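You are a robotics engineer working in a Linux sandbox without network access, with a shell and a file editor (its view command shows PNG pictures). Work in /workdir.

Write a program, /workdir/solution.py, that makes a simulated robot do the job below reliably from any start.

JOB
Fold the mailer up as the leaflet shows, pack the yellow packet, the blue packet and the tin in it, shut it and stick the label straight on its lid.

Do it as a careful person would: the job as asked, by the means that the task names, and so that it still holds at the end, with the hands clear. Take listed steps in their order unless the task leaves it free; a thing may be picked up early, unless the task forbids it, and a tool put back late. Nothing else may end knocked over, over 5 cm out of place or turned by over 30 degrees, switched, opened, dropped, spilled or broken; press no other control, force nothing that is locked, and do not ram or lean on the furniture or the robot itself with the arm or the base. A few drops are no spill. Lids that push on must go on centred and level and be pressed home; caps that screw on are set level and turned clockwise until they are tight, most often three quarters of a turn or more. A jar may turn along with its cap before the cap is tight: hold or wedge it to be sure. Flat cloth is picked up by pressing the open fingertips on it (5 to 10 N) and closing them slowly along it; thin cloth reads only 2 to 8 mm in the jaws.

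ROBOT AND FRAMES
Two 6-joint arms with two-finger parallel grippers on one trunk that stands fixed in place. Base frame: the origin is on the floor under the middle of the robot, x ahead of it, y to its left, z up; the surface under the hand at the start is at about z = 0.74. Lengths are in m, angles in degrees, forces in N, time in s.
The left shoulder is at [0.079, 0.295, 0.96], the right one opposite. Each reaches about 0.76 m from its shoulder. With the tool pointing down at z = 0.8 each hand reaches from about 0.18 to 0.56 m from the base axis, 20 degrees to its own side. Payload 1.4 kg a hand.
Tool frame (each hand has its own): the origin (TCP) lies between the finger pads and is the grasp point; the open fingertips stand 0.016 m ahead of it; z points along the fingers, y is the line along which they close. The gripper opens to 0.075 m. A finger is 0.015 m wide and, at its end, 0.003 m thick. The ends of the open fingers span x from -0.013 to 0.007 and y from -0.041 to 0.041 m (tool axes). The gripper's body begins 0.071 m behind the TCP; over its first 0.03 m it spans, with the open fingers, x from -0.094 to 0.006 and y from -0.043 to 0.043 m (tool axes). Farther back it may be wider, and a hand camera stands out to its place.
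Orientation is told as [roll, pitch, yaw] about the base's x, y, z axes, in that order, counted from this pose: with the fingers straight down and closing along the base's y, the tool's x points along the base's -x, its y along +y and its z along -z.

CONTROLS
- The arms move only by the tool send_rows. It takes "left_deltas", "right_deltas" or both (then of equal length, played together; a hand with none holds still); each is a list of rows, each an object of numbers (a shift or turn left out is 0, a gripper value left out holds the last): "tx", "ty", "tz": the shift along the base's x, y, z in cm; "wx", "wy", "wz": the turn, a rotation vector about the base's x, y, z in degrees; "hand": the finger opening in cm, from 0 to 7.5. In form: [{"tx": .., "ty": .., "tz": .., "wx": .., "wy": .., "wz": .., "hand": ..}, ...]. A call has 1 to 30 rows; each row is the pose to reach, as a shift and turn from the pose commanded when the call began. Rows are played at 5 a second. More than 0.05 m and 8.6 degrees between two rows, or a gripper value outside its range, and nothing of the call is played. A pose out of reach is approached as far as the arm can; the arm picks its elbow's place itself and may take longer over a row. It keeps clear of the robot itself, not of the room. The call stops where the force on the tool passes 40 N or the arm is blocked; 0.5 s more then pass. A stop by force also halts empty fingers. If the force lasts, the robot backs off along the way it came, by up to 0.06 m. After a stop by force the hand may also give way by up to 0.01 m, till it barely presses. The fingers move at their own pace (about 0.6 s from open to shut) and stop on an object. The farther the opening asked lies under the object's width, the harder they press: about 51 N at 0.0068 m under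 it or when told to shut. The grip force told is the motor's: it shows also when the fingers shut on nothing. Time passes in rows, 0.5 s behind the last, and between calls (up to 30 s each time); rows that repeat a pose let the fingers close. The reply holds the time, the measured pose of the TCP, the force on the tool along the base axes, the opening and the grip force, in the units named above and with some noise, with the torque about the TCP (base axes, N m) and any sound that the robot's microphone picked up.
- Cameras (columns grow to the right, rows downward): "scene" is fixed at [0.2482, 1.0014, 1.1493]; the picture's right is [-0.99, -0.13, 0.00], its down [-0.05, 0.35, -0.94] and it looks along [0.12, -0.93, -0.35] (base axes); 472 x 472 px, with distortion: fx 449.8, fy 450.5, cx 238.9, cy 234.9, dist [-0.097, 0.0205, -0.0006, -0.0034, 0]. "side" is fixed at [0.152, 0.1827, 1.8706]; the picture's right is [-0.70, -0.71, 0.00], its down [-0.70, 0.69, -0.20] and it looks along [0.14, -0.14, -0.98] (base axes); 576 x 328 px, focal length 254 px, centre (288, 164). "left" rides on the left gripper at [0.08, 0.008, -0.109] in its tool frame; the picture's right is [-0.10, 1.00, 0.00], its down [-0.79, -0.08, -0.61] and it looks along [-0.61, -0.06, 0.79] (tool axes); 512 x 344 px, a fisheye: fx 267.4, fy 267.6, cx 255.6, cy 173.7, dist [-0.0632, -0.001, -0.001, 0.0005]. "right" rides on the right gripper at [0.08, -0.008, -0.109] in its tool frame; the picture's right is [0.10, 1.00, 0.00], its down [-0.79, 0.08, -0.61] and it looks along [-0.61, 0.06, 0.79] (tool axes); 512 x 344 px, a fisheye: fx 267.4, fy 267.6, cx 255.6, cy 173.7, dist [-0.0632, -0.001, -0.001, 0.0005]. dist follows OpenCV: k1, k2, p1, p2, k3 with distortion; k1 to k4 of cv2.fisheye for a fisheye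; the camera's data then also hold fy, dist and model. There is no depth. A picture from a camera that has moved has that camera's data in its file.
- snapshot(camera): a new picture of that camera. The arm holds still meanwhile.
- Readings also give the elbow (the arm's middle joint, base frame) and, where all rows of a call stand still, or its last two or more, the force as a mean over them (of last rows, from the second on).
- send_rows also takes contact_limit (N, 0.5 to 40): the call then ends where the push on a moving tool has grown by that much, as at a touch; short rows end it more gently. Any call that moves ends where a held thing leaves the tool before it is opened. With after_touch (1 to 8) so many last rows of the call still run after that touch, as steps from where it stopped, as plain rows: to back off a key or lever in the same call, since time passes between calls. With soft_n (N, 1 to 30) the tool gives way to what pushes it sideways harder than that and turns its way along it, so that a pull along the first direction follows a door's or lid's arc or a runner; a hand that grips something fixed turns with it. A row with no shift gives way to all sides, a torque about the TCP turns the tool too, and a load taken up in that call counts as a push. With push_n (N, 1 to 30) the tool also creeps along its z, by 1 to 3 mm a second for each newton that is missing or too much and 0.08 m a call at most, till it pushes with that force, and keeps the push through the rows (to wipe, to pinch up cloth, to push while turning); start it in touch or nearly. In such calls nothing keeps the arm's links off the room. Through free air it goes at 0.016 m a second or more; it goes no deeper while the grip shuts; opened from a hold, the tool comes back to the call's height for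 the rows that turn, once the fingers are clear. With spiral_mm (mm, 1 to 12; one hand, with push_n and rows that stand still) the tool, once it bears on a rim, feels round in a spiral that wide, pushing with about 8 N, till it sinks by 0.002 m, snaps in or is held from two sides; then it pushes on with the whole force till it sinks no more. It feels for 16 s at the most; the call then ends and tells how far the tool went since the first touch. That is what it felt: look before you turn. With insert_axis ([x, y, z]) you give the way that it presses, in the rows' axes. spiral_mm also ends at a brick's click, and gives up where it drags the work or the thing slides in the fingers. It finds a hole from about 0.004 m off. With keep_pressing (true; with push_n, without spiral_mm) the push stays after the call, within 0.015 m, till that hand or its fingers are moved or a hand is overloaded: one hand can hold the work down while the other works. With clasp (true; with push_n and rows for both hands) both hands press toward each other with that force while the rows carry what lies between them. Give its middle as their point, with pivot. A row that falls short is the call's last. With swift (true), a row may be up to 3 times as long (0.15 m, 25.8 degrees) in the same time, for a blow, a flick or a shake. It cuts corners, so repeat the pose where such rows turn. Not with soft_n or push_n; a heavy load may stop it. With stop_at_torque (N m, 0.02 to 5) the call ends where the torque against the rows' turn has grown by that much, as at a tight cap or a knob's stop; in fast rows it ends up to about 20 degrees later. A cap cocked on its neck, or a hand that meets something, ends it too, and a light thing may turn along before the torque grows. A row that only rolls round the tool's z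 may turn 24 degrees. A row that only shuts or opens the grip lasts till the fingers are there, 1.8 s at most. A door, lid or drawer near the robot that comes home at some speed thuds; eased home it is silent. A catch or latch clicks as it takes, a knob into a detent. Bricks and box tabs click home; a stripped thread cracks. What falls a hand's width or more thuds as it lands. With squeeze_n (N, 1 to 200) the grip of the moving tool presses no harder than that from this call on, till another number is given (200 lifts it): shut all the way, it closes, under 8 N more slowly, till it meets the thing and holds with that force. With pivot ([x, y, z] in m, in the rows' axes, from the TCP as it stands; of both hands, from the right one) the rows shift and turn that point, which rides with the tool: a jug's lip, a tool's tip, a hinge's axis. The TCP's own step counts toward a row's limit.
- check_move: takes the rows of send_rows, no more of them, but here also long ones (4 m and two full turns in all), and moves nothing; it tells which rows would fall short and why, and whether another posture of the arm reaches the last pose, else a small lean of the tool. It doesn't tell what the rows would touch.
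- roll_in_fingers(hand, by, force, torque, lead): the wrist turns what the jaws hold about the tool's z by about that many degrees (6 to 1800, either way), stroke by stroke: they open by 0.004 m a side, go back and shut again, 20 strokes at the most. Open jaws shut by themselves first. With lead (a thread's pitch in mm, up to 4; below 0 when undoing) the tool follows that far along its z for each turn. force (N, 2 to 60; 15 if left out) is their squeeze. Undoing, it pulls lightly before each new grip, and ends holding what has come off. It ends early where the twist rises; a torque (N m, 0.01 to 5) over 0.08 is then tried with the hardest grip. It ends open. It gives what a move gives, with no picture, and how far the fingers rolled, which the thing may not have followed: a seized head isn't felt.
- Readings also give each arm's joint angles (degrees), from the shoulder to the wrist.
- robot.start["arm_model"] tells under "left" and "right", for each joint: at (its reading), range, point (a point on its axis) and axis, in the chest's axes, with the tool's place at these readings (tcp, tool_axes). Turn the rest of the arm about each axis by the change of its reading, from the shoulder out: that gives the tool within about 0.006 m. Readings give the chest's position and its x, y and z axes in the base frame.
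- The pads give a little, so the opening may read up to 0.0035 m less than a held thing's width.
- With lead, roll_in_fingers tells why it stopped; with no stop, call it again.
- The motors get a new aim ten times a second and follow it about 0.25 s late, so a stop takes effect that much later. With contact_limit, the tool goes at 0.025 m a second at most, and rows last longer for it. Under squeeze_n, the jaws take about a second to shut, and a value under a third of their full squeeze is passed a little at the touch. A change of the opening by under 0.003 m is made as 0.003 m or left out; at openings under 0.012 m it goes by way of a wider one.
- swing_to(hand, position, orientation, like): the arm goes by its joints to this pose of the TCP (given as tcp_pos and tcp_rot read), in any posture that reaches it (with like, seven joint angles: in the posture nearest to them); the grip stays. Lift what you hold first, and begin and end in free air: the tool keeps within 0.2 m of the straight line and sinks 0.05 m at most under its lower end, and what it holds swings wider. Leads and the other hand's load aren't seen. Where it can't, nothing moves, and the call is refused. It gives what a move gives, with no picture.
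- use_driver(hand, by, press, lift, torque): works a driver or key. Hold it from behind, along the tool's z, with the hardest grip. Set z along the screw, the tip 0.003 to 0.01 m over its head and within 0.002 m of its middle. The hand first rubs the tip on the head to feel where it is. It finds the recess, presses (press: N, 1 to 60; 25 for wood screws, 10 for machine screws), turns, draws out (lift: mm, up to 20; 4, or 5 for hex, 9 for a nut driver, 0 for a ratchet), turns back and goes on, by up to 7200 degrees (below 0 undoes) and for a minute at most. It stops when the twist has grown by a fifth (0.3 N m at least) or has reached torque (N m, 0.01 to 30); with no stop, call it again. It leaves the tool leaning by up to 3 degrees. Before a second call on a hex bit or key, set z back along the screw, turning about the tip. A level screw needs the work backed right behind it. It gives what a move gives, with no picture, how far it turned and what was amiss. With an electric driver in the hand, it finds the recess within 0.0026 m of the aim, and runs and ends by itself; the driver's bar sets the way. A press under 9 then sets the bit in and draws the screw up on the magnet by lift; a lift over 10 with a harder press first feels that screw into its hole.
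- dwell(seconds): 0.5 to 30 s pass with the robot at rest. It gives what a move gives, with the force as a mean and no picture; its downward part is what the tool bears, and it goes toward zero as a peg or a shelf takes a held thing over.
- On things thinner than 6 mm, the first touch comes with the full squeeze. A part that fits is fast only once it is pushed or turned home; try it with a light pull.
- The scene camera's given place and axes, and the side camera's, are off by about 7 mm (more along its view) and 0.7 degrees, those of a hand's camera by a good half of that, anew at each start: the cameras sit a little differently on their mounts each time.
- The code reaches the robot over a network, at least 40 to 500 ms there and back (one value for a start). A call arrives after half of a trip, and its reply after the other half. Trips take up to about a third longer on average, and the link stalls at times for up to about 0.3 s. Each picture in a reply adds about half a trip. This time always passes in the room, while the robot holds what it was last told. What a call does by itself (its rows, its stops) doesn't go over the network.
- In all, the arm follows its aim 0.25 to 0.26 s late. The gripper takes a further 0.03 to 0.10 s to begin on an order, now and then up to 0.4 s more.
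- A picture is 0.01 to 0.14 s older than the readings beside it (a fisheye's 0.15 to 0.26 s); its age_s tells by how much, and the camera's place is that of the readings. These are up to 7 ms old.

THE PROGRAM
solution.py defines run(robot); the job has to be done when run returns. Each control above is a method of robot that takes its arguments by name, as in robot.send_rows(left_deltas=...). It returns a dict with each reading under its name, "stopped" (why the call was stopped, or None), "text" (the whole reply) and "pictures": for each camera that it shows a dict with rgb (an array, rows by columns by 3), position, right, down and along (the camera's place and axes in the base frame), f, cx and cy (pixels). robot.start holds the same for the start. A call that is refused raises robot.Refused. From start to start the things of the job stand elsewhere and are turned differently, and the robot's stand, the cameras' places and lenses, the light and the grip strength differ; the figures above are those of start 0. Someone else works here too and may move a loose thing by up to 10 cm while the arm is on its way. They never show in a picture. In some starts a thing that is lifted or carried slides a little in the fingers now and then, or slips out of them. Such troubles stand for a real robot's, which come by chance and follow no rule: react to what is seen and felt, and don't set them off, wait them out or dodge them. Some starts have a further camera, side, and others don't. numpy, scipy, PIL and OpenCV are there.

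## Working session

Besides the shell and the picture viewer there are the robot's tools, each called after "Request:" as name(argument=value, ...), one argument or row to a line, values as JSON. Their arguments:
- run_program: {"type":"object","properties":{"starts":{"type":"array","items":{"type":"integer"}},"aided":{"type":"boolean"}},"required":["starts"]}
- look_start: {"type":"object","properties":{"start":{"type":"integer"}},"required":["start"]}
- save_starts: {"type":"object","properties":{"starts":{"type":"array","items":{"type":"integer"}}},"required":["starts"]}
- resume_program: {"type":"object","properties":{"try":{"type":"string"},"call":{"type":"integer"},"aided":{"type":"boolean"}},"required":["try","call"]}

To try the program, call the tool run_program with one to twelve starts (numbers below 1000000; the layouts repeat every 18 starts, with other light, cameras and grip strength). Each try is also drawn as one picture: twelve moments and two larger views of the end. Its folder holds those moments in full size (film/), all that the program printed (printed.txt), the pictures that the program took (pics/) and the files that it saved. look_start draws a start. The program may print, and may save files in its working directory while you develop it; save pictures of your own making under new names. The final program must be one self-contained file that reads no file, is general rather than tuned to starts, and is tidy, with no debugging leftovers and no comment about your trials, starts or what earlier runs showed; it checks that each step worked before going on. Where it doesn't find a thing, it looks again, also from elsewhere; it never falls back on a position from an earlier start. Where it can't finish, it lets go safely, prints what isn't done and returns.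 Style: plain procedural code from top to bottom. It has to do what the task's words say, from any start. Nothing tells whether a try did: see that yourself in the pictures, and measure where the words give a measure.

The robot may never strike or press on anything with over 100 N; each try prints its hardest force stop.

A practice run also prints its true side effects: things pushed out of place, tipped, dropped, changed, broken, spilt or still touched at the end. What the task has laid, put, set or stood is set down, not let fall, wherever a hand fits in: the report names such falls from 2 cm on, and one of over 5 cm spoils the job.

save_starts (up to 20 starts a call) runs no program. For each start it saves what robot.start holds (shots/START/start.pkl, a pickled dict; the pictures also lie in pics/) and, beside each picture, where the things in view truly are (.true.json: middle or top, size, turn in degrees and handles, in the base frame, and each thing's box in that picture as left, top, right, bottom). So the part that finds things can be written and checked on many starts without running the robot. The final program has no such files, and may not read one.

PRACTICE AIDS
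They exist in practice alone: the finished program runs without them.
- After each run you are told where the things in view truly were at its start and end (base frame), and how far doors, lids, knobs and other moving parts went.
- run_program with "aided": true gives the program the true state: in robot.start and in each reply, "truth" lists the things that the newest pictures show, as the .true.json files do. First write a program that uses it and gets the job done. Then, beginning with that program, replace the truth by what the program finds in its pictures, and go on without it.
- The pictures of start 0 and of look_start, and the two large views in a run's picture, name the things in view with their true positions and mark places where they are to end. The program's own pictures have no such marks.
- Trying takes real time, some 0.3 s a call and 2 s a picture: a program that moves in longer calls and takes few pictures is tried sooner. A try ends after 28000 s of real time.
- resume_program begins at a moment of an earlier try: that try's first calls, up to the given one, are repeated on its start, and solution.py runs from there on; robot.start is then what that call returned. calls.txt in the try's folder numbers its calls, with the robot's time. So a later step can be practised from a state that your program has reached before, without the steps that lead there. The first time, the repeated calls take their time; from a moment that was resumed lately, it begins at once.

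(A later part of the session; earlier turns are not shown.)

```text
truly, at the start (base frame, m): mailer middle [0.441, -0.024, 0.741], turned -92.0 degrees; packet middle [0.436, 0.342, 0.748], turned -122.0 degrees; mailer inside top [0.445, -0.025, 0.743], turned -92.0 degrees; packet middle [0.651, 0.35, 0.748], turned 132.0 degrees; tin middle [0.702, 0.217, 0.748], turned -32.0 degrees; label middle [0.467, -0.389, 0.815], turned -78.0 degrees; mailer right front ear middle [0.347, -0.132, 0.741], turned to -0.0 degrees (shut 90.0, open 0.0); mailer front wall middle [0.351, -0.021, 0.741], turned to -0.0 degrees (shut 90.0, open 0.0); mailer left inner wall middle [0.449, 0.182, 0.741], turned to 0.0 degrees (shut 90.0, open 0.0); mailer left wall top middle [0.447, 0.143, 0.741], turned to 0.0 degrees (shut 90.0, open 0.0); mailer left front ear middle [0.356, 0.09, 0.741], turned to -0.0 degrees (shut 90.0, open 0.0); mailer left outer wall middle [0.446, 0.103, 0.741], turned to -0.0 degrees (shut 90.0, open 0.0); mailer right outer wall middle [0.436, -0.152, 0.741], turned to -0.0 degrees (shut 90.0, open 0.0); mailer right wall top middle [0.434, -0.192, 0.741], turned to 0.0 degrees (shut 90.0, open 0.0); mailer right inner wall middle [0.433, -0.231, 0.741], turned to 0.0 degrees (shut 90.0, open 0.0); mailer left back ear middle [0.534, 0.084, 0.741], turned to 0.0 degrees (shut 90.0, open 0.0)
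truly, at the end (base frame, m): mailer middle [0.473, -0.076, 0.741], turned -65.0 degrees; packet middle [0.47, -0.08, 0.751], turned 117.0 degrees; packet middle [0.473, -0.078, 0.767], turned 115.0 degrees; tin middle [0.47, -0.079, 0.783], turned -64.0 degrees; label middle [0.479, -0.089, 0.814], turned -65.0 degrees; label feeder middle [0.504, -0.382, 0.777], turned -78.0 degrees; mailer right front ear middle [0.483, -0.168, 0.777], turned to 89.5 degrees (shut 90.0, open 0.0); mailer right wall top middle [0.511, -0.155, 0.815], turned to 89.2 degrees (shut 90.0, open 0.0); mailer right outer wall middle [0.512, -0.158, 0.778], turned to 89.6 degrees (shut 90.0, open 0.0); mailer right inner wall middle [0.509, -0.152, 0.779], turned to 90.2 degrees (shut 90.0, open 0.0); mailer right lid wing middle [0.508, -0.146, 0.785], turned to 93.5 degrees (shut 90.0, open 0.0); mailer front wall middle [0.424, -0.1, 0.778], turned to 89.3 degrees (shut 90.0, open 0.0); mailer tuck flap middle [0.426, -0.098, 0.777], turned to 88.2 degrees (shut 90.0, open 0.0); mailer right back ear middle [0.537, -0.143, 0.776], turned to 89.5 degrees (shut 90.0, open 0.0); mailer lid middle [0.473, -0.076, 0.812], turned to 91.5 degrees (shut 90.0, open 0.0); mailer left wall top middle [0.435, 0.003, 0.815], turned to 88.1 degrees (shut 90.0, open 0.0)
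truly, parts that move: mailer right front ear turns from 90 (shut) to 0 (open) degrees: -0 at the start, -14.8 to 165.4 on the way, 89.5 at the end; mailer front wall turns from 90 (shut) to 0 (open) degrees: -0 at the start, -0 to 142.3 on the way, 89.3 at the end; mailer left inner wall turns from 90 (shut) to 0 (open) degrees: 0 at the start, 0 to 112.2 on the way, 91.3 at the end; mailer left wall top turns from 90 (shut) to 0 (open) degrees: 0 at the start, 0 to 99.1 on the way, 88.1 at the end; mailer left front ear turns from 90 (shut) to 0 (open) degrees: -0 at the start, -14.8 to 165.1 on the way, 89.5 at the end; mailer left outer wall turns from 90 (shut) to 0 (open) degrees: -0 at the start, -0.6 to 90.4 on the way, 89.6 at the end; mailer right outer wall turns from 90 (shut) to 0 (open) degrees: -0 at the start, -0.1 to 90.5 on the way, 89.6 at the end; mailer right wall top turns from 90 (shut) to 0 (open) degrees: 0 at the start, 0 to 90.7 on the way, 89.2 at the end
The mailer is folded, packed, shut and labelled.

start 238: the program ran to its end; ended at 1101 s after 602 calls; force stops 0; side effects: none; picture: runs/087_start238/film.png
truly, at the start (base frame, m): mailer middle [0.357, -0.086, 0.741], turned -80.0 degrees; packet middle [0.362, 0.326, 0.748], turned -72.0 degrees; mailer inside top [0.361, -0.085, 0.743], turned -80.0 degrees; packet middle [0.589, 0.208, 0.748], turned -60.0 degrees; tin middle [0.663, 0.328, 0.748], turned -164.0 degrees; label middle [0.453, -0.413, 0.815], turned -76.0 degrees; mailer left inner wall middle [0.321, 0.118, 0.741], turned to 0.0 degrees (shut 90.0, open 0.0); mailer left wall top middle [0.328, 0.079, 0.741], turned to 0.0 degrees (shut 90.0, open 0.0); mailer front wall middle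 [0.268, -0.101, 0.741], turned to -0.0 degrees (shut 90.0, open 0.0); mailer left outer wall middle [0.335, 0.04, 0.741], turned to -0.0 degrees (shut 90.0, open 0.0); mailer right front ear middle [0.289, -0.211, 0.741], turned to -0.0 degrees (shut 90.0, open 0.0); mailer right outer wall middle [0.379, -0.211, 0.741], turned to -0.0 degrees (shut 90.0, open 0.0); mailer left back ear middle [0.426, 0.04, 0.741], turned to 0.0 degrees (shut 90.0, open 0.0); mailer back wall middle [0.447, -0.07, 0.741], turned to -0.0 degrees (shut 90.0, open 0.0); mailer right wall top middle [0.386, -0.25, 0.741], turned to 0.0 degrees (shut 90.0, open 0.0); mailer left front ear middle [0.25, 0.009, 0.741], turned to -0.0 degrees (shut 90.0, open 0.0)
truly, at the end (base frame, m): mailer middle [0.461, -0.051, 0.741], turned -62.0 degrees; packet middle [0.462, -0.055, 0.751], turned -61.0 degrees; mailer inside top [0.464, -0.049, 0.743], turned -62.0 degrees; packet middle [0.464, -0.055, 0.767], turned -61.0 degrees; tin middle [0.46, -0.053, 0.783], turned 120.0 degrees; label middle [0.478, -0.406, 0.815], turned -76.0 degrees; label feeder middle [0.49, -0.403, 0.777], turned -76.0 degrees; mailer right wall top middle [0.501, -0.129, 0.815], turned to 90.2 degrees (shut 90.0, open 0.0); mailer right front ear middle [0.474, -0.143, 0.777], turned to 89.5 degrees (shut 90.0, open 0.0); mailer right outer wall middle [0.503, -0.132, 0.778], turned to 89.6 degrees (shut 90.0, open 0.0); mailer right inner wall middle [0.5, -0.126, 0.779], turned to 89.3 degrees (shut 90.0, open 0.0); mailer right lid wing middle [0.498, -0.118, 0.786], turned to 97.4 degrees (shut 90.0, open 0.0); mailer front wall middle [0.412, -0.076, 0.778], turned to 89.3 degrees (shut 90.0, open 0.0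); mailer tuck flap middle [0.415, -0.075, 0.777], turned to 88.4 degrees (shut 90.0, open 0.0)
truly, parts that move: mailer left inner wall turns from 90 (shut) to 0 (open) degrees: 0 at the start, 0 to 106.9 on the way, 90.7 at the end; mailer left wall top turns from 90 (shut) to 0 (open) degrees: 0 at the start, 0 to 98.9 on the way, 88.8 at the end; mailer front wall turns from 90 (shut) to 0 (open) degrees: -0 at the start, -0 to 142 on the way, 89.3 at the end; mailer left outer wall turns from 90 (shut) to 0 (open) degrees: -0 at the start, -0.2 to 90.4 on the way, 89.6 at the end; mailer right front ear turns from 90 (shut) to 0 (open) degrees: -0 at the start, -12.2 to 165.4 on the way, 89.5 at the end; mailer right outer wall turns from 90 (shut) to 0 (open) degrees: -0 at the start, -0.2 to 90.4 on the way, 89.6 at the end; mailer left back ear turns from 90 (shut) to 0 (open) degrees: 0 at the start, -8.3 to 166.4 on the way, 89.5 at the end; mailer back wall turns from 90 (shut) to 0 (open) degrees: -0 at the start, -0 to 140.3 on the way, 91 at the end
Stopped because the label could not be taken off its feeder. Not done: the label.

start 239: the program ran to its end; ended at 1128 s after 565 calls; force stops 0; side effects: none; picture: runs/087_start239/film.png
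truly, at the start (base frame, m): mailer middle [0.397, -0.002, 0.741], turned 6.0 degrees; packet middle [0.563, 0.312, 0.748], turned 127.0 degrees; mailer inside top [0.397, 0.002, 0.743], turned 6.0 degrees; packet middle [0.331, 0.41, 0.748], turned 55.0 degrees; tin middle [0.487, 0.504, 0.748], turned 121.0 degrees; label middle [0.266, -0.317, 0.815], turned -97.0 degrees; label feeder middle [0.304, -0.322, 0.777], turned -97.0 degrees; mailer tuck flap middle [0.369, 0.261, 0.741], turned to -0.0 degrees (shut 90.0, open 0.0); mailer lid middle [0.378, 0.176, 0.741], turned to -0.0 degrees (shut 90.0, open 0.0); mailer left lid wing middle [0.272, 0.164, 0.741], turned to 0.0 degrees (shut 90.0, open 0.0); mailer right lid wing middle [0.484, 0.187, 0.741], turned to 0.0 degrees (shut 90.0, open 0.0); mailer back wall middle [0.388, 0.088, 0.741], turned to -0.0 degrees (shut 90.0, open 0.0); mailer left back ear middle [0.277, 0.074, 0.741], turned to 0.0 degrees (shut 90.0, open 0.0); mailer right back ear middle [0.499, 0.098, 0.741], turned to 0.0 degrees (shut 90.0, open 0.0); mailer left front ear middle [0.296, -0.103, 0.741], turned to -0.0 degrees (shut 90.0, open 0.0); mailer front wall middle [0.407, -0.092, 0.741], turned to 0.0 degrees (shut 90.0, open 0.0)
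truly, at the end (base frame, m): mailer middle [0.444, -0.06, 0.741], turned -83.0 degrees; packet middle [0.438, -0.055, 0.751], turned 98.0 degrees; mailer inside top [0.448, -0.06, 0.743], turned -83.0 degrees; packet middle [0.438, -0.058, 0.767], turned -82.0 degrees; tin middle [0.437, -0.056, 0.783], turned -81.0 degrees; label middle [0.448, -0.076, 0.814], turned -84.0 degrees; label feeder middle [0.304, -0.322, 0.777], turned -97.0 degrees; mailer right wall top middle [0.454, -0.147, 0.815], turned to 89.6 degrees (shut 90.0, open 0.0); mailer right front ear middle [0.424, -0.151, 0.777], turned to 89.5 degrees (shut 90.0, open 0.0); mailer right outer wall middle [0.454, -0.151, 0.778], turned to 89.6 degrees (shut 90.0, open 0.0); mailer right inner wall middle [0.454, -0.143, 0.779], turned to 89.8 degrees (shut 90.0, open 0.0); mailer right lid wing middle [0.455, -0.136, 0.785], turned to 96.8 degrees (shut 90.0, open 0.0); mailer right back ear middle [0.483, -0.144, 0.776], turned to 89.5 degrees (shut 90.0, open 0.0); mailer front wall middle [0.39, -0.066, 0.778], turned to 89.3 degrees (shut 90.0, open 0.0); mailer tuck flap middle [0.393, -0.066, 0.777], turned to 88.2 degrees (shut 90.0, open 0.0); mailer lid middle [0.444, -0.06, 0.812], turned to 91.5 degrees (shut 90.0, open 0.0)
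truly, parts that move: mailer tuck flap turns from 90 (shut) to 0 (open) degrees: -0 at the start, -0.1 to 141.6 on the way, 88.2 at the end; mailer lid turns from 90 (shut) to 0 (open) degrees: -0 at the start, -51.3 to 91.5 on the way, 91.5 at the end; mailer left lid wing turns from 90 (shut) to 0 (open) degrees: 0 at the start, -0.9 to 163 on the way, 93.8 at the end; mailer right lid wing turns from 90 (shut) to 0 (open) degrees: 0 at the start, 0 to 168.4 on the way, 96.8 at the end; mailer back wall turns from 90 (shut) to 0 (open) degrees: -0 at the start, -0.1 to 139.8 on the way, 91 at the end; mailer left back ear turns from 90 (shut) to 0 (open) degrees: 0 at the start, -7.3 to 163.7 on the way, 89.5 at the end; mailer right back ear turns from 90 (shut) to 0 (open) degrees: 0 at the start, -7.3 to 164.8 on the way, 89.5 at the end; mailer left front ear turns from 90 (shut) to 0 (open) degrees: -0 at the start, -12.7 to 166.8 on the way, 89.5 at the end
The mailer is folded, packed, shut and labelled.

start 242: the program ran to its end; ended at 1108 s after 615 calls; force stops 0; side effects: none; picture: runs/087_start242/film.png
truly, at the start (base frame, m): mailer middle [0.429, 0.017, 0.741], turned -66.0 degrees; packet middle [0.655, 0.414, 0.748], turned -53.0 degrees; mailer inside top [0.433, 0.019, 0.743], turned -66.0 degrees; packet middle [0.39, 0.353, 0.748], turned 107.0 degrees; tin middle [0.636, 0.297, 0.748], turned -7.0 degrees; label middle [0.315, -0.349, 0.815], turned -78.0 degrees; label feeder middle [0.352, -0.341, 0.777], turned -78.0 degrees; mailer right inner wall middle [0.512, -0.172, 0.741], turned to 0.0 degrees (shut 90.0, open 0.0); mailer right front ear middle [0.392, -0.121, 0.741], turned to -0.0 degrees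 (shut 90.0, open 0.0); mailer right wall top middle [0.496, -0.136, 0.741], turned to 0.0 degrees (shut 90.0, open 0.0); mailer right outer wall middle [0.48, -0.1, 0.741], turned to -0.0 degrees (shut 90.0, open 0.0); mailer left inner wall middle [0.346, 0.206, 0.741], turned to 0.0 degrees (shut 90.0, open 0.0)
truly, at the end (base frame, m): mailer middle [0.463, -0.034, 0.741], turned -62.0 degrees; packet middle [0.463, -0.038, 0.751], turned -59.0 degrees; mailer inside top [0.467, -0.032, 0.743], turned -62.0 degrees; packet middle [0.46, -0.039, 0.767], turned -60.0 degrees; tin middle [0.461, -0.037, 0.783], turned -59.0 degrees; label middle [0.474, -0.045, 0.814], turned -62.0 degrees; label feeder middle [0.352, -0.341, 0.777], turned -78.0 degrees; mailer right front ear middle [0.478, -0.126, 0.777], turned to 89.5 degrees (shut 90.0, open 0.0); mailer right wall top middle [0.505, -0.111, 0.815], turned to 88.8 degrees (shut 90.0, open 0.0); mailer right outer wall middle [0.506, -0.114, 0.778], turned to 89.6 degrees (shut 90.0, open 0.0); mailer right inner wall middle [0.503, -0.108, 0.779], turned to 90.6 degrees (shut 90.0, open 0.0); mailer right lid wing middle [0.502, -0.101, 0.785], turned to 95.5 degrees (shut 90.0, open 0.0); mailer front wall middle [0.415, -0.06, 0.778], turned to 89.3 degrees (shut 90.0, open 0.0); mailer tuck flap middle [0.418, -0.058, 0.777], turned to 88.2 degrees (shut 90.0, open 0.0); mailer right back ear middle [0.531, -0.097, 0.776], turned to 89.5 degrees (shut 90.0, open 0.0); mailer left wall top middle [0.422, 0.043, 0.815], turned to 88.0 degrees (shut 90.0, open 0.0)
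truly, parts that move: mailer right inner wall turns from 90 (shut) to 0 (open) degrees: 0 at the start, 0 to 111.1 on the way, 90.6 at the end; mailer right front ear turns from 90 (shut) to 0 (open) degrees: -0 at the start, -9.9 to 166.3 on the way, 89.5 at the end; mailer right wall top turns from 90 (shut) to 0 (open) degrees: 0 at the start, 0 to 91 on the way, 88.8 at the end; mailer right outer wall turns from 90 (shut) to 0 (open) degrees: -0 at the start, -0.1 to 90.4 on the way, 89.6 at the end; mailer left inner wall turns from 90 (shut) to 0 (open) degrees: 0 at the start, 0 to 104.9 on the way, 91.3 at the end; mailer left wall top turns from 90 (shut) to 0 (open) degrees: 0 at the start, 0 to 99.4 on the way, 88 at the end; mailer left outer wall turns from 90 (shut) to 0 (open) degrees: -0 at the start, -0.1 to 90.4 on the way, 89.6 at the end; mailer left back ear turns from 90 (shut) to 0 (open) degrees: 0 at the start, -9 to 163.3 on the way, 89.5 at the end
The mailer is folded, packed, shut and labelled.

start 243: the program ran to its end; ended at 507 s after 333 calls; force stops 1, the hardest at 51 N; side effects: none; picture: runs/087_start243/film.png
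truly, at the start (base frame, m): mailer middle [0.433, 0.127, 0.741], turned 149.0 degrees; packet middle [0.364, 0.468, 0.748], turned 77.0 degrees; mailer inside top [0.431, 0.124, 0.743], turned 149.0 degrees; packet middle [0.577, 0.328, 0.748], turned 157.0 degrees; tin middle [0.524, 0.553, 0.748], turned 32.0 degrees; label middle [0.372, -0.199, 0.815], turned -118.0 degrees; mailer right lid wing middle [0.25, 0.029, 0.741], turned to -0.0 degrees (shut 90.0, open 0.0); mailer right inner wall middle [0.256, 0.233, 0.741], turned to -0.0 degrees (shut 90.0, open 0.0); mailer right wall top middle [0.289, 0.213, 0.741], turned to -0.0 degrees (shut 90.0, open 0.0); mailer lid middle [0.341, -0.027, 0.741], turned to -0.0 degrees (shut 90.0, open 0.0); mailer right back ear middle [0.292, 0.108, 0.741], turned to -0.0 degrees (shut 90.0, open 0.0); mailer right outer wall middle [0.324, 0.193, 0.741], turned to -0.0 degrees (shut 90.0, open 0.0); mailer right front ear middle [0.383, 0.261, 0.741], turned to -0.0 degrees (shut 90.0, open 0.0); mailer back wall middle [0.386, 0.049, 0.741], turned to -0.0 degrees (shut 90.0, open 0.0); mailer tuck flap middle [0.297, -0.1, 0.741], turned to -0.0 degrees (shut 90.0, open 0.0); mailer left lid wing middle [0.432, -0.081, 0.741], turned to 0.0 degrees (shut 90.0, open 0.0)
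truly, at the end (base frame, m): mailer middle [0.447, 0.105, 0.742], turned 5.0 degrees; packet middle [0.359, 0.52, 0.748], turned 73.0 degrees; mailer inside top [0.446, 0.109, 0.743], turned 5.0 degrees; packet middle [0.554, 0.479, 0.748], turned -151.0 degrees; tin middle [0.524, 0.553, 0.748], turned 32.0 degrees; label middle [0.373, -0.199, 0.815], turned -118.0 degrees; mailer tuck flap middle [0.426, 0.369, 0.742], turned to 0.0 degrees (shut 90.0, open 0.0); mailer left lid wing middle [0.326, 0.275, 0.742], turned to 0.1 degrees (shut 90.0, open 0.0); mailer lid middle [0.432, 0.284, 0.742], turned to 0.0 degrees (shut 90.0, open 0.0); label feeder middle [0.406, -0.217, 0.777], turned -118.0 degrees; mailer left back ear middle [0.329, 0.185, 0.742], turned to 0.1 degrees (shut 90.0, open 0.0); mailer back wall middle [0.44, 0.196, 0.742], turned to -0.0 degrees (shut 90.0, open 0.0); mailer right lid wing middle [0.539, 0.292, 0.742], turned to 0.1 degrees (shut 90.0, open 0.0); mailer left outer wall middle [0.32, 0.095, 0.742], turned to 0.0 degrees (shut 90.0, open 0.0); mailer left wall top middle [0.28, 0.092, 0.742], turned to 0.0 degrees (shut 90.0, open 0.0); mailer right back ear middle [0.551, 0.203, 0.742], turned to 0.0 degrees (shut 90.0, open 0.0)
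truly, parts that move: mailer right lid wing turns from 90 (shut) to 0 (open) degrees: -0 at the start, -0 to 0.1 on the way, 0.1 at the end; mailer right inner wall turns from 90 (shut) to 0 (open) degrees: -0 at the start, -0 to 0.1 on the way, 0.1 at the end; mailer right wall top turns from 90 (shut) to 0 (open) degrees: -0 at the start, -0.1 to -0 on the way, -0 at the end; mailer lid turns from 90 (shut) to 0 (open) degrees: -0 at the start, -0 to -0 on the way, 0 at the end; mailer right back ear turns from 90 (shut) to 0 (open) degrees: -0 at the start, -0 to 0.1 on the way, 0 at the end; mailer right outer wall turns from 90 (shut) to 0 (open) degrees: -0 at the start, -0 to -0 on the way, -0 at the end; mailer right front ear turns from 90 (shut) to 0 (open) degrees: -0 at the start, -0 to 0.2 on the way, 0.2 at the end; mailer back wall turns from 90 (shut) to 0 (open) degrees: -0 at the start, -0.1 to -0 on the way, -0 at the end
Stopped because no finger got under the card. Not done: the front and back walls, turning the mailer, the side walls, packing, the lid's flaps, shutting, the label.

start 246: the program ran to its end; ended at 1113 s after 566 calls; force stops 0; side effects: none; picture: runs/087_start246/film.png
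truly, at the start (base frame, m): mailer middle [0.479, 0.087, 0.741], turned 94.0 degrees; packet middle [0.342, 0.298, 0.748], turned 53.0 degrees; mailer inside top [0.475, 0.087, 0.743], turned 94.0 degrees; packet middle [0.609, 0.45, 0.748], turned -10.0 degrees; tin middle [0.614, 0.371, 0.748], turned -1.0 degrees; label middle [0.418, -0.37, 0.815], turned -119.0 degrees; mailer left lid wing middle [0.308, -0.031, 0.741], turned to 0.0 degrees (shut 90.0, open 0.0); mailer lid middle [0.3, 0.075, 0.741], turned to -0.0 degrees (shut 90.0, open 0.0); mailer tuck flap middle [0.215, 0.07, 0.741], turned to -0.0 degrees (shut 90.0, open 0.0); mailer left back ear middle [0.398, -0.03, 0.741], turned to 0.0 degrees (shut 90.0, open 0.0); mailer back wall middle [0.389, 0.081, 0.741], turned to -0.0 degrees (shut 90.0, open 0.0); mailer right lid wing middle [0.294, 0.182, 0.741], turned to 0.0 degrees (shut 90.0, open 0.0); mailer left outer wall middle [0.488, -0.04, 0.741], turned to -0.0 degrees (shut 90.0, open 0.0); mailer left wall top middle [0.49, -0.08, 0.741], turned to 0.0 degrees (shut 90.0, open 0.0); mailer left inner wall middle [0.493, -0.119, 0.741], turned to 0.0 degrees (shut 90.0, open 0.0); mailer right back ear middle [0.383, 0.192, 0.741], turned to 0.0 degrees (shut 90.0, open 0.0)
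truly, at the end (base frame, m): mailer middle [0.459, -0.054, 0.741], turned -62.0 degrees; packet middle [0.453, -0.053, 0.751], turned -60.0 degrees; packet middle [0.454, -0.055, 0.767], turned -59.0 degrees; tin middle [0.453, -0.054, 0.783], turned -60.0 degrees; label middle [0.463, -0.067, 0.814], turned -62.0 degrees; label feeder middle [0.451, -0.389, 0.777], turned -119.0 degrees; mailer right front ear middle [0.472, -0.145, 0.777], turned to 89.5 degrees (shut 90.0, open 0.0); mailer right wall top middle [0.499, -0.131, 0.815], turned to 89.2 degrees (shut 90.0, open 0.0); mailer right outer wall middle [0.501, -0.134, 0.778], turned to 89.6 degrees (shut 90.0, open 0.0); mailer right inner wall middle [0.498, -0.128, 0.779], turned to 90.3 degrees (shut 90.0, open 0.0); mailer right lid wing middle [0.496, -0.121, 0.785], turned to 95.3 degrees (shut 90.0, open 0.0); mailer front wall middle [0.411, -0.079, 0.778], turned to 89.3 degrees (shut 90.0, open 0.0); mailer tuck flap middle [0.413, -0.077, 0.777], turned to 88.2 degrees (shut 90.0, open 0.0); mailer right back ear middle [0.525, -0.118, 0.776], turned to 89.5 degrees (shut 90.0, open 0.0); mailer lid middle [0.459, -0.053, 0.812], turned to 91.5 degrees (shut 90.0, open 0.0); mailer left wall top middle [0.418, 0.024, 0.815], turned to 88.2 degrees (shut 90.0, open 0.0)
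truly, parts that move: mailer left lid wing turns from 90 (shut) to 0 (open) degrees: 0 at the start, -0.9 to 165.4 on the way, 95.2 at the end; mailer lid turns from 90 (shut) to 0 (open) degrees: -0 at the start, -52.7 to 91.5 on the way, 91.5 at the end; mailer tuck flap turns from 90 (shut) to 0 (open) degrees: -0 at the start, -0 to 139.7 on the way, 88.2 at the end; mailer left back ear turns from 90 (shut) to 0 (open) degrees: 0 at the start, -7.5 to 161.8 on the way, 89.5 at the end; mailer back wall turns from 90 (shut) to 0 (open) degrees: -0 at the start, -0 to 139.9 on the way, 91 at the end; mailer right lid wing turns from 90 (shut) to 0 (open) degrees: 0 at the start, 0 to 165.9 on the way, 95.3 at the end; mailer left outer wall turns from 90 (shut) to 0 (open) degrees: -0 at the start, -0.1 to 90.4 on the way, 89.6 at the end; mailer left wall top turns from 90 (shut) to 0 (open) degrees: 0 at the start, 0 to 99.3 on the way, 88.2 at the end
The mailer is folded, packed, shut and labelled.

start 247: the program ran to its end; ended at 1143 s after 599 calls; force stops 0; side effects: none; picture: runs/087_start247/film.png
truly, at the start (base frame, m): mailer middle [0.481, 0.046, 0.741], turned -42.0 degrees; packet middle [0.341, 0.412, 0.748], turned 53.0 degrees; mailer inside top [0.484, 0.049, 0.743], turned -42.0 degrees; packet middle [0.449, 0.464, 0.748], turned -72.0 degrees; tin middle [0.644, 0.4, 0.748], turned -127.0 degrees; label middle [0.399, -0.279, 0.815], turned -112.0 degrees; label feeder middle [0.434, -0.293, 0.777], turned -112.0 degrees; mailer left inner wall middle [0.329, 0.186, 0.741], turned to 0.0 degrees (shut 90.0, open 0.0); mailer left wall top middle [0.358, 0.159, 0.741], turned to 0.0 degrees (shut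 90.0, open 0.0); mailer left back ear middle [0.459, 0.187, 0.741], turned to 0.0 degrees (shut 90.0, open 0.0); mailer left outer wall middle [0.387, 0.132, 0.741], turned to -0.0 degrees (shut 90.0, open 0.0); mailer left lid wing middle [0.523, 0.25, 0.741], turned to 0.0 degrees (shut 90.0, open 0.0); mailer left front ear middle [0.339, 0.056, 0.741], turned to -0.0 degrees (shut 90.0, open 0.0); mailer back wall middle [0.542, 0.113, 0.741], turned to -0.0 degrees (shut 90.0, open 0.0); mailer lid middle [0.602, 0.179, 0.741], turned to -0.0 degrees (shut 90.0, open 0.0); mailer front wall middle [0.42, -0.02, 0.741], turned to 0.0 degrees (shut 90.0, open 0.0)
truly, at the end (base frame, m): mailer middle [0.438, -0.055, 0.741], turned -83.0 degrees; packet middle [0.437, -0.06, 0.751], turned -77.0 degrees; mailer inside top [0.442, -0.054, 0.743], turned -83.0 degrees; packet middle [0.437, -0.062, 0.767], turned 103.0 degrees; tin middle [0.435, -0.058, 0.783], turned 103.0 degrees; label middle [0.436, -0.069, 0.814], turned -83.0 degrees; label feeder middle [0.434, -0.293, 0.777], turned -112.0 degrees; mailer right wall top middle [0.449, -0.142, 0.815], turned to 88.9 degrees (shut 90.0, open 0.0); mailer right front ear middle [0.418, -0.146, 0.777], turned to 89.5 degrees (shut 90.0, open 0.0); mailer right outer wall middle [0.449, -0.145, 0.778], turned to 89.6 degrees (shut 90.0, open 0.0); mailer right inner wall middle [0.448, -0.138, 0.779], turned to 90.5 degrees (shut 90.0, open 0.0); mailer right lid wing middle [0.449, -0.132, 0.785], turned to 93.5 degrees (shut 90.0, open 0.0); mailer right back ear middle [0.478, -0.138, 0.776], turned to 89.5 degrees (shut 90.0, open 0.0); mailer front wall middle [0.384, -0.062, 0.778], turned to 89.3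 degrees (shut 90.0, open 0.0); mailer tuck flap middle [0.387, -0.061, 0.777], turned to 88.2 degrees (shut 90.0, open 0.0); mailer lid middle [0.438, -0.055, 0.812], turned to 91.5 degrees (shut 90.0, open 0.0)
truly, parts that move: mailer left inner wall turns from 90 (shut) to 0 (open) degrees: 0 at the start, 0 to 111.9 on the way, 92.5 at the end; mailer left wall top turns from 90 (shut) to 0 (open) degrees: 0 at the start, 0 to 98.9 on the way, 86.9 at the end; mailer left back ear turns from 90 (shut) to 0 (open) degrees: 0 at the start, -7.4 to 163.7 on the way, 89.5 at the end; mailer left outer wall turns from 90 (shut) to 0 (open) degrees: -0 at the start, -0.2 to 90.4 on the way, 89.6 at the end; mailer left lid wing turns from 90 (shut) to 0 (open) degrees: 0 at the start, -0.7 to 160.5 on the way, 92.1 at the end; mailer left front ear turns from 90 (shut) to 0 (open) degrees: -0 at the start, -11.3 to 166.3 on the way, 89.5 at the end; mailer back wall turns from 90 (shut) to 0 (open) degrees: -0 at the start, -0.1 to 139.9 on the way, 91 at the end; mailer lid turns from 90 (shut) to 0 (open) degrees: -0 at the start, -48.5 to 91.5 on the way, 91.5 at the end
The mailer is folded, packed, shut and labelled.

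start 248: the program ran to its end; ended at 1214 s after 587 calls; force stops 0; side effects: none; picture: runs/087_start248/film.png
truly, at the start (base frame, m): mailer middle [0.451, -0.053, 0.741], turned -71.0 degrees; packet middle [0.453, 0.265, 0.748], turned -93.0 degrees; mailer inside top [0.455, -0.052, 0.743], turned -71.0 degrees; packet middle [0.615, 0.383, 0.748], turned 1.0 degrees; tin middle [0.639, 0.274, 0.748], turned -78.0 degrees; label middle [0.442, -0.359, 0.815], turned -119.0 degrees; mailer front wall middle [0.366, -0.082, 0.741], turned to -0.0 degrees (shut 90.0, open 0.0); mailer left inner wall middle [0.385, 0.143, 0.741], turned to 0.0 degrees (shut 90.0, open 0.0); mailer right front ear middle [0.402, -0.187, 0.741], turned to -0.0 degrees (shut 90.0, open 0.0); mailer left front ear middle [0.331, 0.024, 0.741], turned to -0.0 degrees (shut 90.0, open 0.0); mailer left wall top middle [0.398, 0.105, 0.741], turned to 0.0 degrees (shut 90.0, open 0.0); mailer left outer wall middle [0.41, 0.068, 0.741], turned to -0.0 degrees (shut 90.0, open 0.0); mailer right outer wall middle [0.492, -0.174, 0.741], turned to -0.0 degrees (shut 90.0, open 0.0); mailer right wall top middle [0.505, -0.212, 0.741], turned to 0.0 degrees (shut 90.0, open 0.0); mailer left back ear middle [0.5, 0.081, 0.741], turned to 0.0 degrees (shut 90.0, open 0.0); mailer back wall middle [0.537, -0.024, 0.741], turned to -0.0 degrees (shut 90.0, open 0.0)
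truly, at the end (base frame, m): mailer middle [0.448, -0.06, 0.741], turned -82.0 degrees; mailer inside top [0.452, -0.059, 0.743], turned -82.0 degrees; packet middle [0.441, -0.058, 0.767], turned -78.0 degrees; tin middle [0.442, -0.06, 0.783], turned -79.0 degrees; label middle [0.445, -0.078, 0.814], turned -83.0 degrees; label feeder middle [0.476, -0.378, 0.777], turned -119.0 degrees; mailer right wall top middle [0.46, -0.147, 0.815], turned to 88.9 degrees (shut 90.0, open 0.0); mailer right outer wall middle [0.461, -0.15, 0.778], turned to 89.6 degrees (shut 90.0, open 0.0); mailer right inner wall middle [0.46, -0.143, 0.779], turned to 90.6 degrees (shut 90.0, open 0.0); mailer right lid wing middle [0.461, -0.135, 0.785], turned to 96.4 degrees (shut 90.0, open 0.0); mailer right back ear middle [0.489, -0.142, 0.776], turned to 89.5 degrees (shut 90.0, open 0.0); mailer front wall middle [0.394, -0.068, 0.778], turned to 89.3 degrees (shut 90.0, open 0.0); mailer tuck flap middle [0.397, -0.067, 0.777], turned to 88.2 degrees (shut 90.0, open 0.0); mailer lid middle [0.448, -0.06, 0.812], turned to 91.5 degrees (shut 90.0, open 0.0); mailer left wall top middle [0.435, 0.027, 0.815], turned to 87.7 degrees (shut 90.0, open 0.0)
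truly, parts that move: mailer front wall turns from 90 (shut) to 0 (open) degrees: -0 at the start, -0.1 to 140.8 on the way, 89.3 at the end; mailer left inner wall turns from 90 (shut) to 0 (open) degrees: 0 at the start, 0 to 111.7 on the way, 91.7 at the end; mailer right front ear turns from 90 (shut) to 0 (open) degrees: -0 at the start, -10 to 166.3 on the way, 89.5 at the end; mailer left front ear turns from 90 (shut) to 0 (open) degrees: -0 at the start, -10 to 166 on the way, 89.5 at the end; mailer left wall top turns from 90 (shut) to 0 (open) degrees: 0 at the start, 0 to 99.1 on the way, 87.7 at the end; mailer left outer wall turns from 90 (shut) to 0 (open) degrees: -0 at the start, -0.6 to 90.4 on the way, 89.6 at the end; mailer right outer wall turns from 90 (shut) to 0 (open) degrees: -0 at the start, -0.2 to 90.4 on the way, 89.6 at the end; mailer right wall top turns from 90 (shut) to 0 (open) degrees: 0 at the start, 0 to 90.7 on the way, 88.9 at the end
The mailer is folded, packed, shut and labelled.

start 249: the program ran to its end; ended at 1135 s after 605 calls; force stops 0; side effects: none; picture: runs/087_start249/film.png
truly, at the start (base frame, m): mailer middle [0.491, 0.023, 0.741], turned -130.0 degrees; packet middle [0.343, 0.178, 0.748], turned 168.0 degrees; mailer inside top [0.494, 0.021, 0.743], turned -130.0 degrees; packet middle [0.421, 0.365, 0.748], turned 127.0 degrees; tin middle [0.603, 0.302, 0.748], turned 9.0 degrees; label middle [0.566, -0.299, 0.815], turned -123.0 degrees; mailer right inner wall middle [0.359, -0.136, 0.741], turned to 0.0 degrees (shut 90.0, open 0.0); mailer right front ear middle [0.351, -0.005, 0.741], turned to -0.0 degrees (shut 90.0, open 0.0); mailer right wall top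 middle [0.384, -0.105, 0.741], turned to 0.0 degrees (shut 90.0, open 0.0); mailer right outer wall middle [0.41, -0.075, 0.741], turned to -0.0 degrees (shut 90.0, open 0.0); mailer front wall middle [0.422, 0.081, 0.741], turned to 0.0 degrees (shut 90.0, open 0.0); mailer left front ear middle [0.494, 0.166, 0.741], turned to -0.0 degrees (shut 90.0, open 0.0); mailer right back ear middle [0.488, -0.12, 0.741], turned to 0.0 degrees (shut 90.0, open 0.0); mailer left outer wall middle [0.573, 0.121, 0.741], turned to -0.0 degrees (shut 90.0, open 0.0); mailer left wall top middle [0.598, 0.152, 0.741], turned to 0.0 degrees (shut 90.0, open 0.0); mailer left inner wall middle [0.624, 0.182, 0.741], turned to 0.0 degrees (shut 90.0, open 0.0)
truly, at the end (base frame, m): mailer middle [0.428, -0.062, 0.741], turned -82.0 degrees; packet middle [0.425, -0.058, 0.751], turned 99.0 degrees; mailer inside top [0.432, -0.062, 0.743], turned -82.0 degrees; packet middle [0.425, -0.062, 0.767], turned 98.0 degrees; tin middle [0.423, -0.062, 0.783], turned -81.0 degrees; label middle [0.432, -0.079, 0.814], turned -82.0 degrees; mailer right wall top middle [0.44, -0.149, 0.815], turned to 89.1 degrees (shut 90.0, open 0.0); mailer right front ear middle [0.41, -0.153, 0.777], turned to 89.5 degrees (shut 90.0, open 0.0); mailer right outer wall middle [0.44, -0.152, 0.778], turned to 89.6 degrees (shut 90.0, open 0.0); mailer right inner wall middle [0.439, -0.145, 0.779], turned to 90.3 degrees (shut 90.0, open 0.0); mailer right lid wing middle [0.44, -0.138, 0.785], turned to 95.1 degrees (shut 90.0, open 0.0); label feeder middle [0.598, -0.319, 0.777], turned -123.0 degrees; mailer right back ear middle [0.469, -0.145, 0.776], turned to 89.5 degrees (shut 90.0,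 open 0.0); mailer front wall middle [0.374, -0.069, 0.778], turned to 89.3 degrees (shut 90.0, open 0.0); mailer tuck flap middle [0.377, -0.069, 0.777], turned to 88.2 degrees (shut 90.0, open 0.0); mailer lid middle [0.428, -0.062, 0.812], turned to 91.5 degrees (shut 90.0, open 0.0)
truly, parts that move: mailer right inner wall turns from 90 (shut) to 0 (open) degrees: 0 at the start, 0 to 110.9 on the way, 90.3 at the end; mailer right front ear turns from 90 (shut) to 0 (open) degrees: -0 at the start, -9.2 to 165.6 on the way, 89.5 at the end; mailer right wall top turns from 90 (shut) to 0 (open) degrees: 0 at the start, 0 to 90.7 on the way, 89.1 at the end; mailer right outer wall turns from 90 (shut) to 0 (open) degrees: -0 at the start, -0.2 to 90.4 on the way, 89.6 at the end; mailer front wall turns from 90 (shut) to 0 (open) degrees: 0 at the start, 0 to 140.5 on the way, 89.3 at the end; mailer left front ear turns from 90 (shut) to 0 (open) degrees: -0 at the start, -9.2 to 166.1 on the way, 89.5 at the end; mailer right back ear turns from 90 (shut) to 0 (open) degrees: 0 at the start, -8 to 165 on the way, 89.5 at the end; mailer left outer wall turns from 90 (shut) to 0 (open) degrees: -0 at the start, -0.2 to 90.4 on the way, 89.6 at the end
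The mailer is folded, packed, shut and labelled.
```

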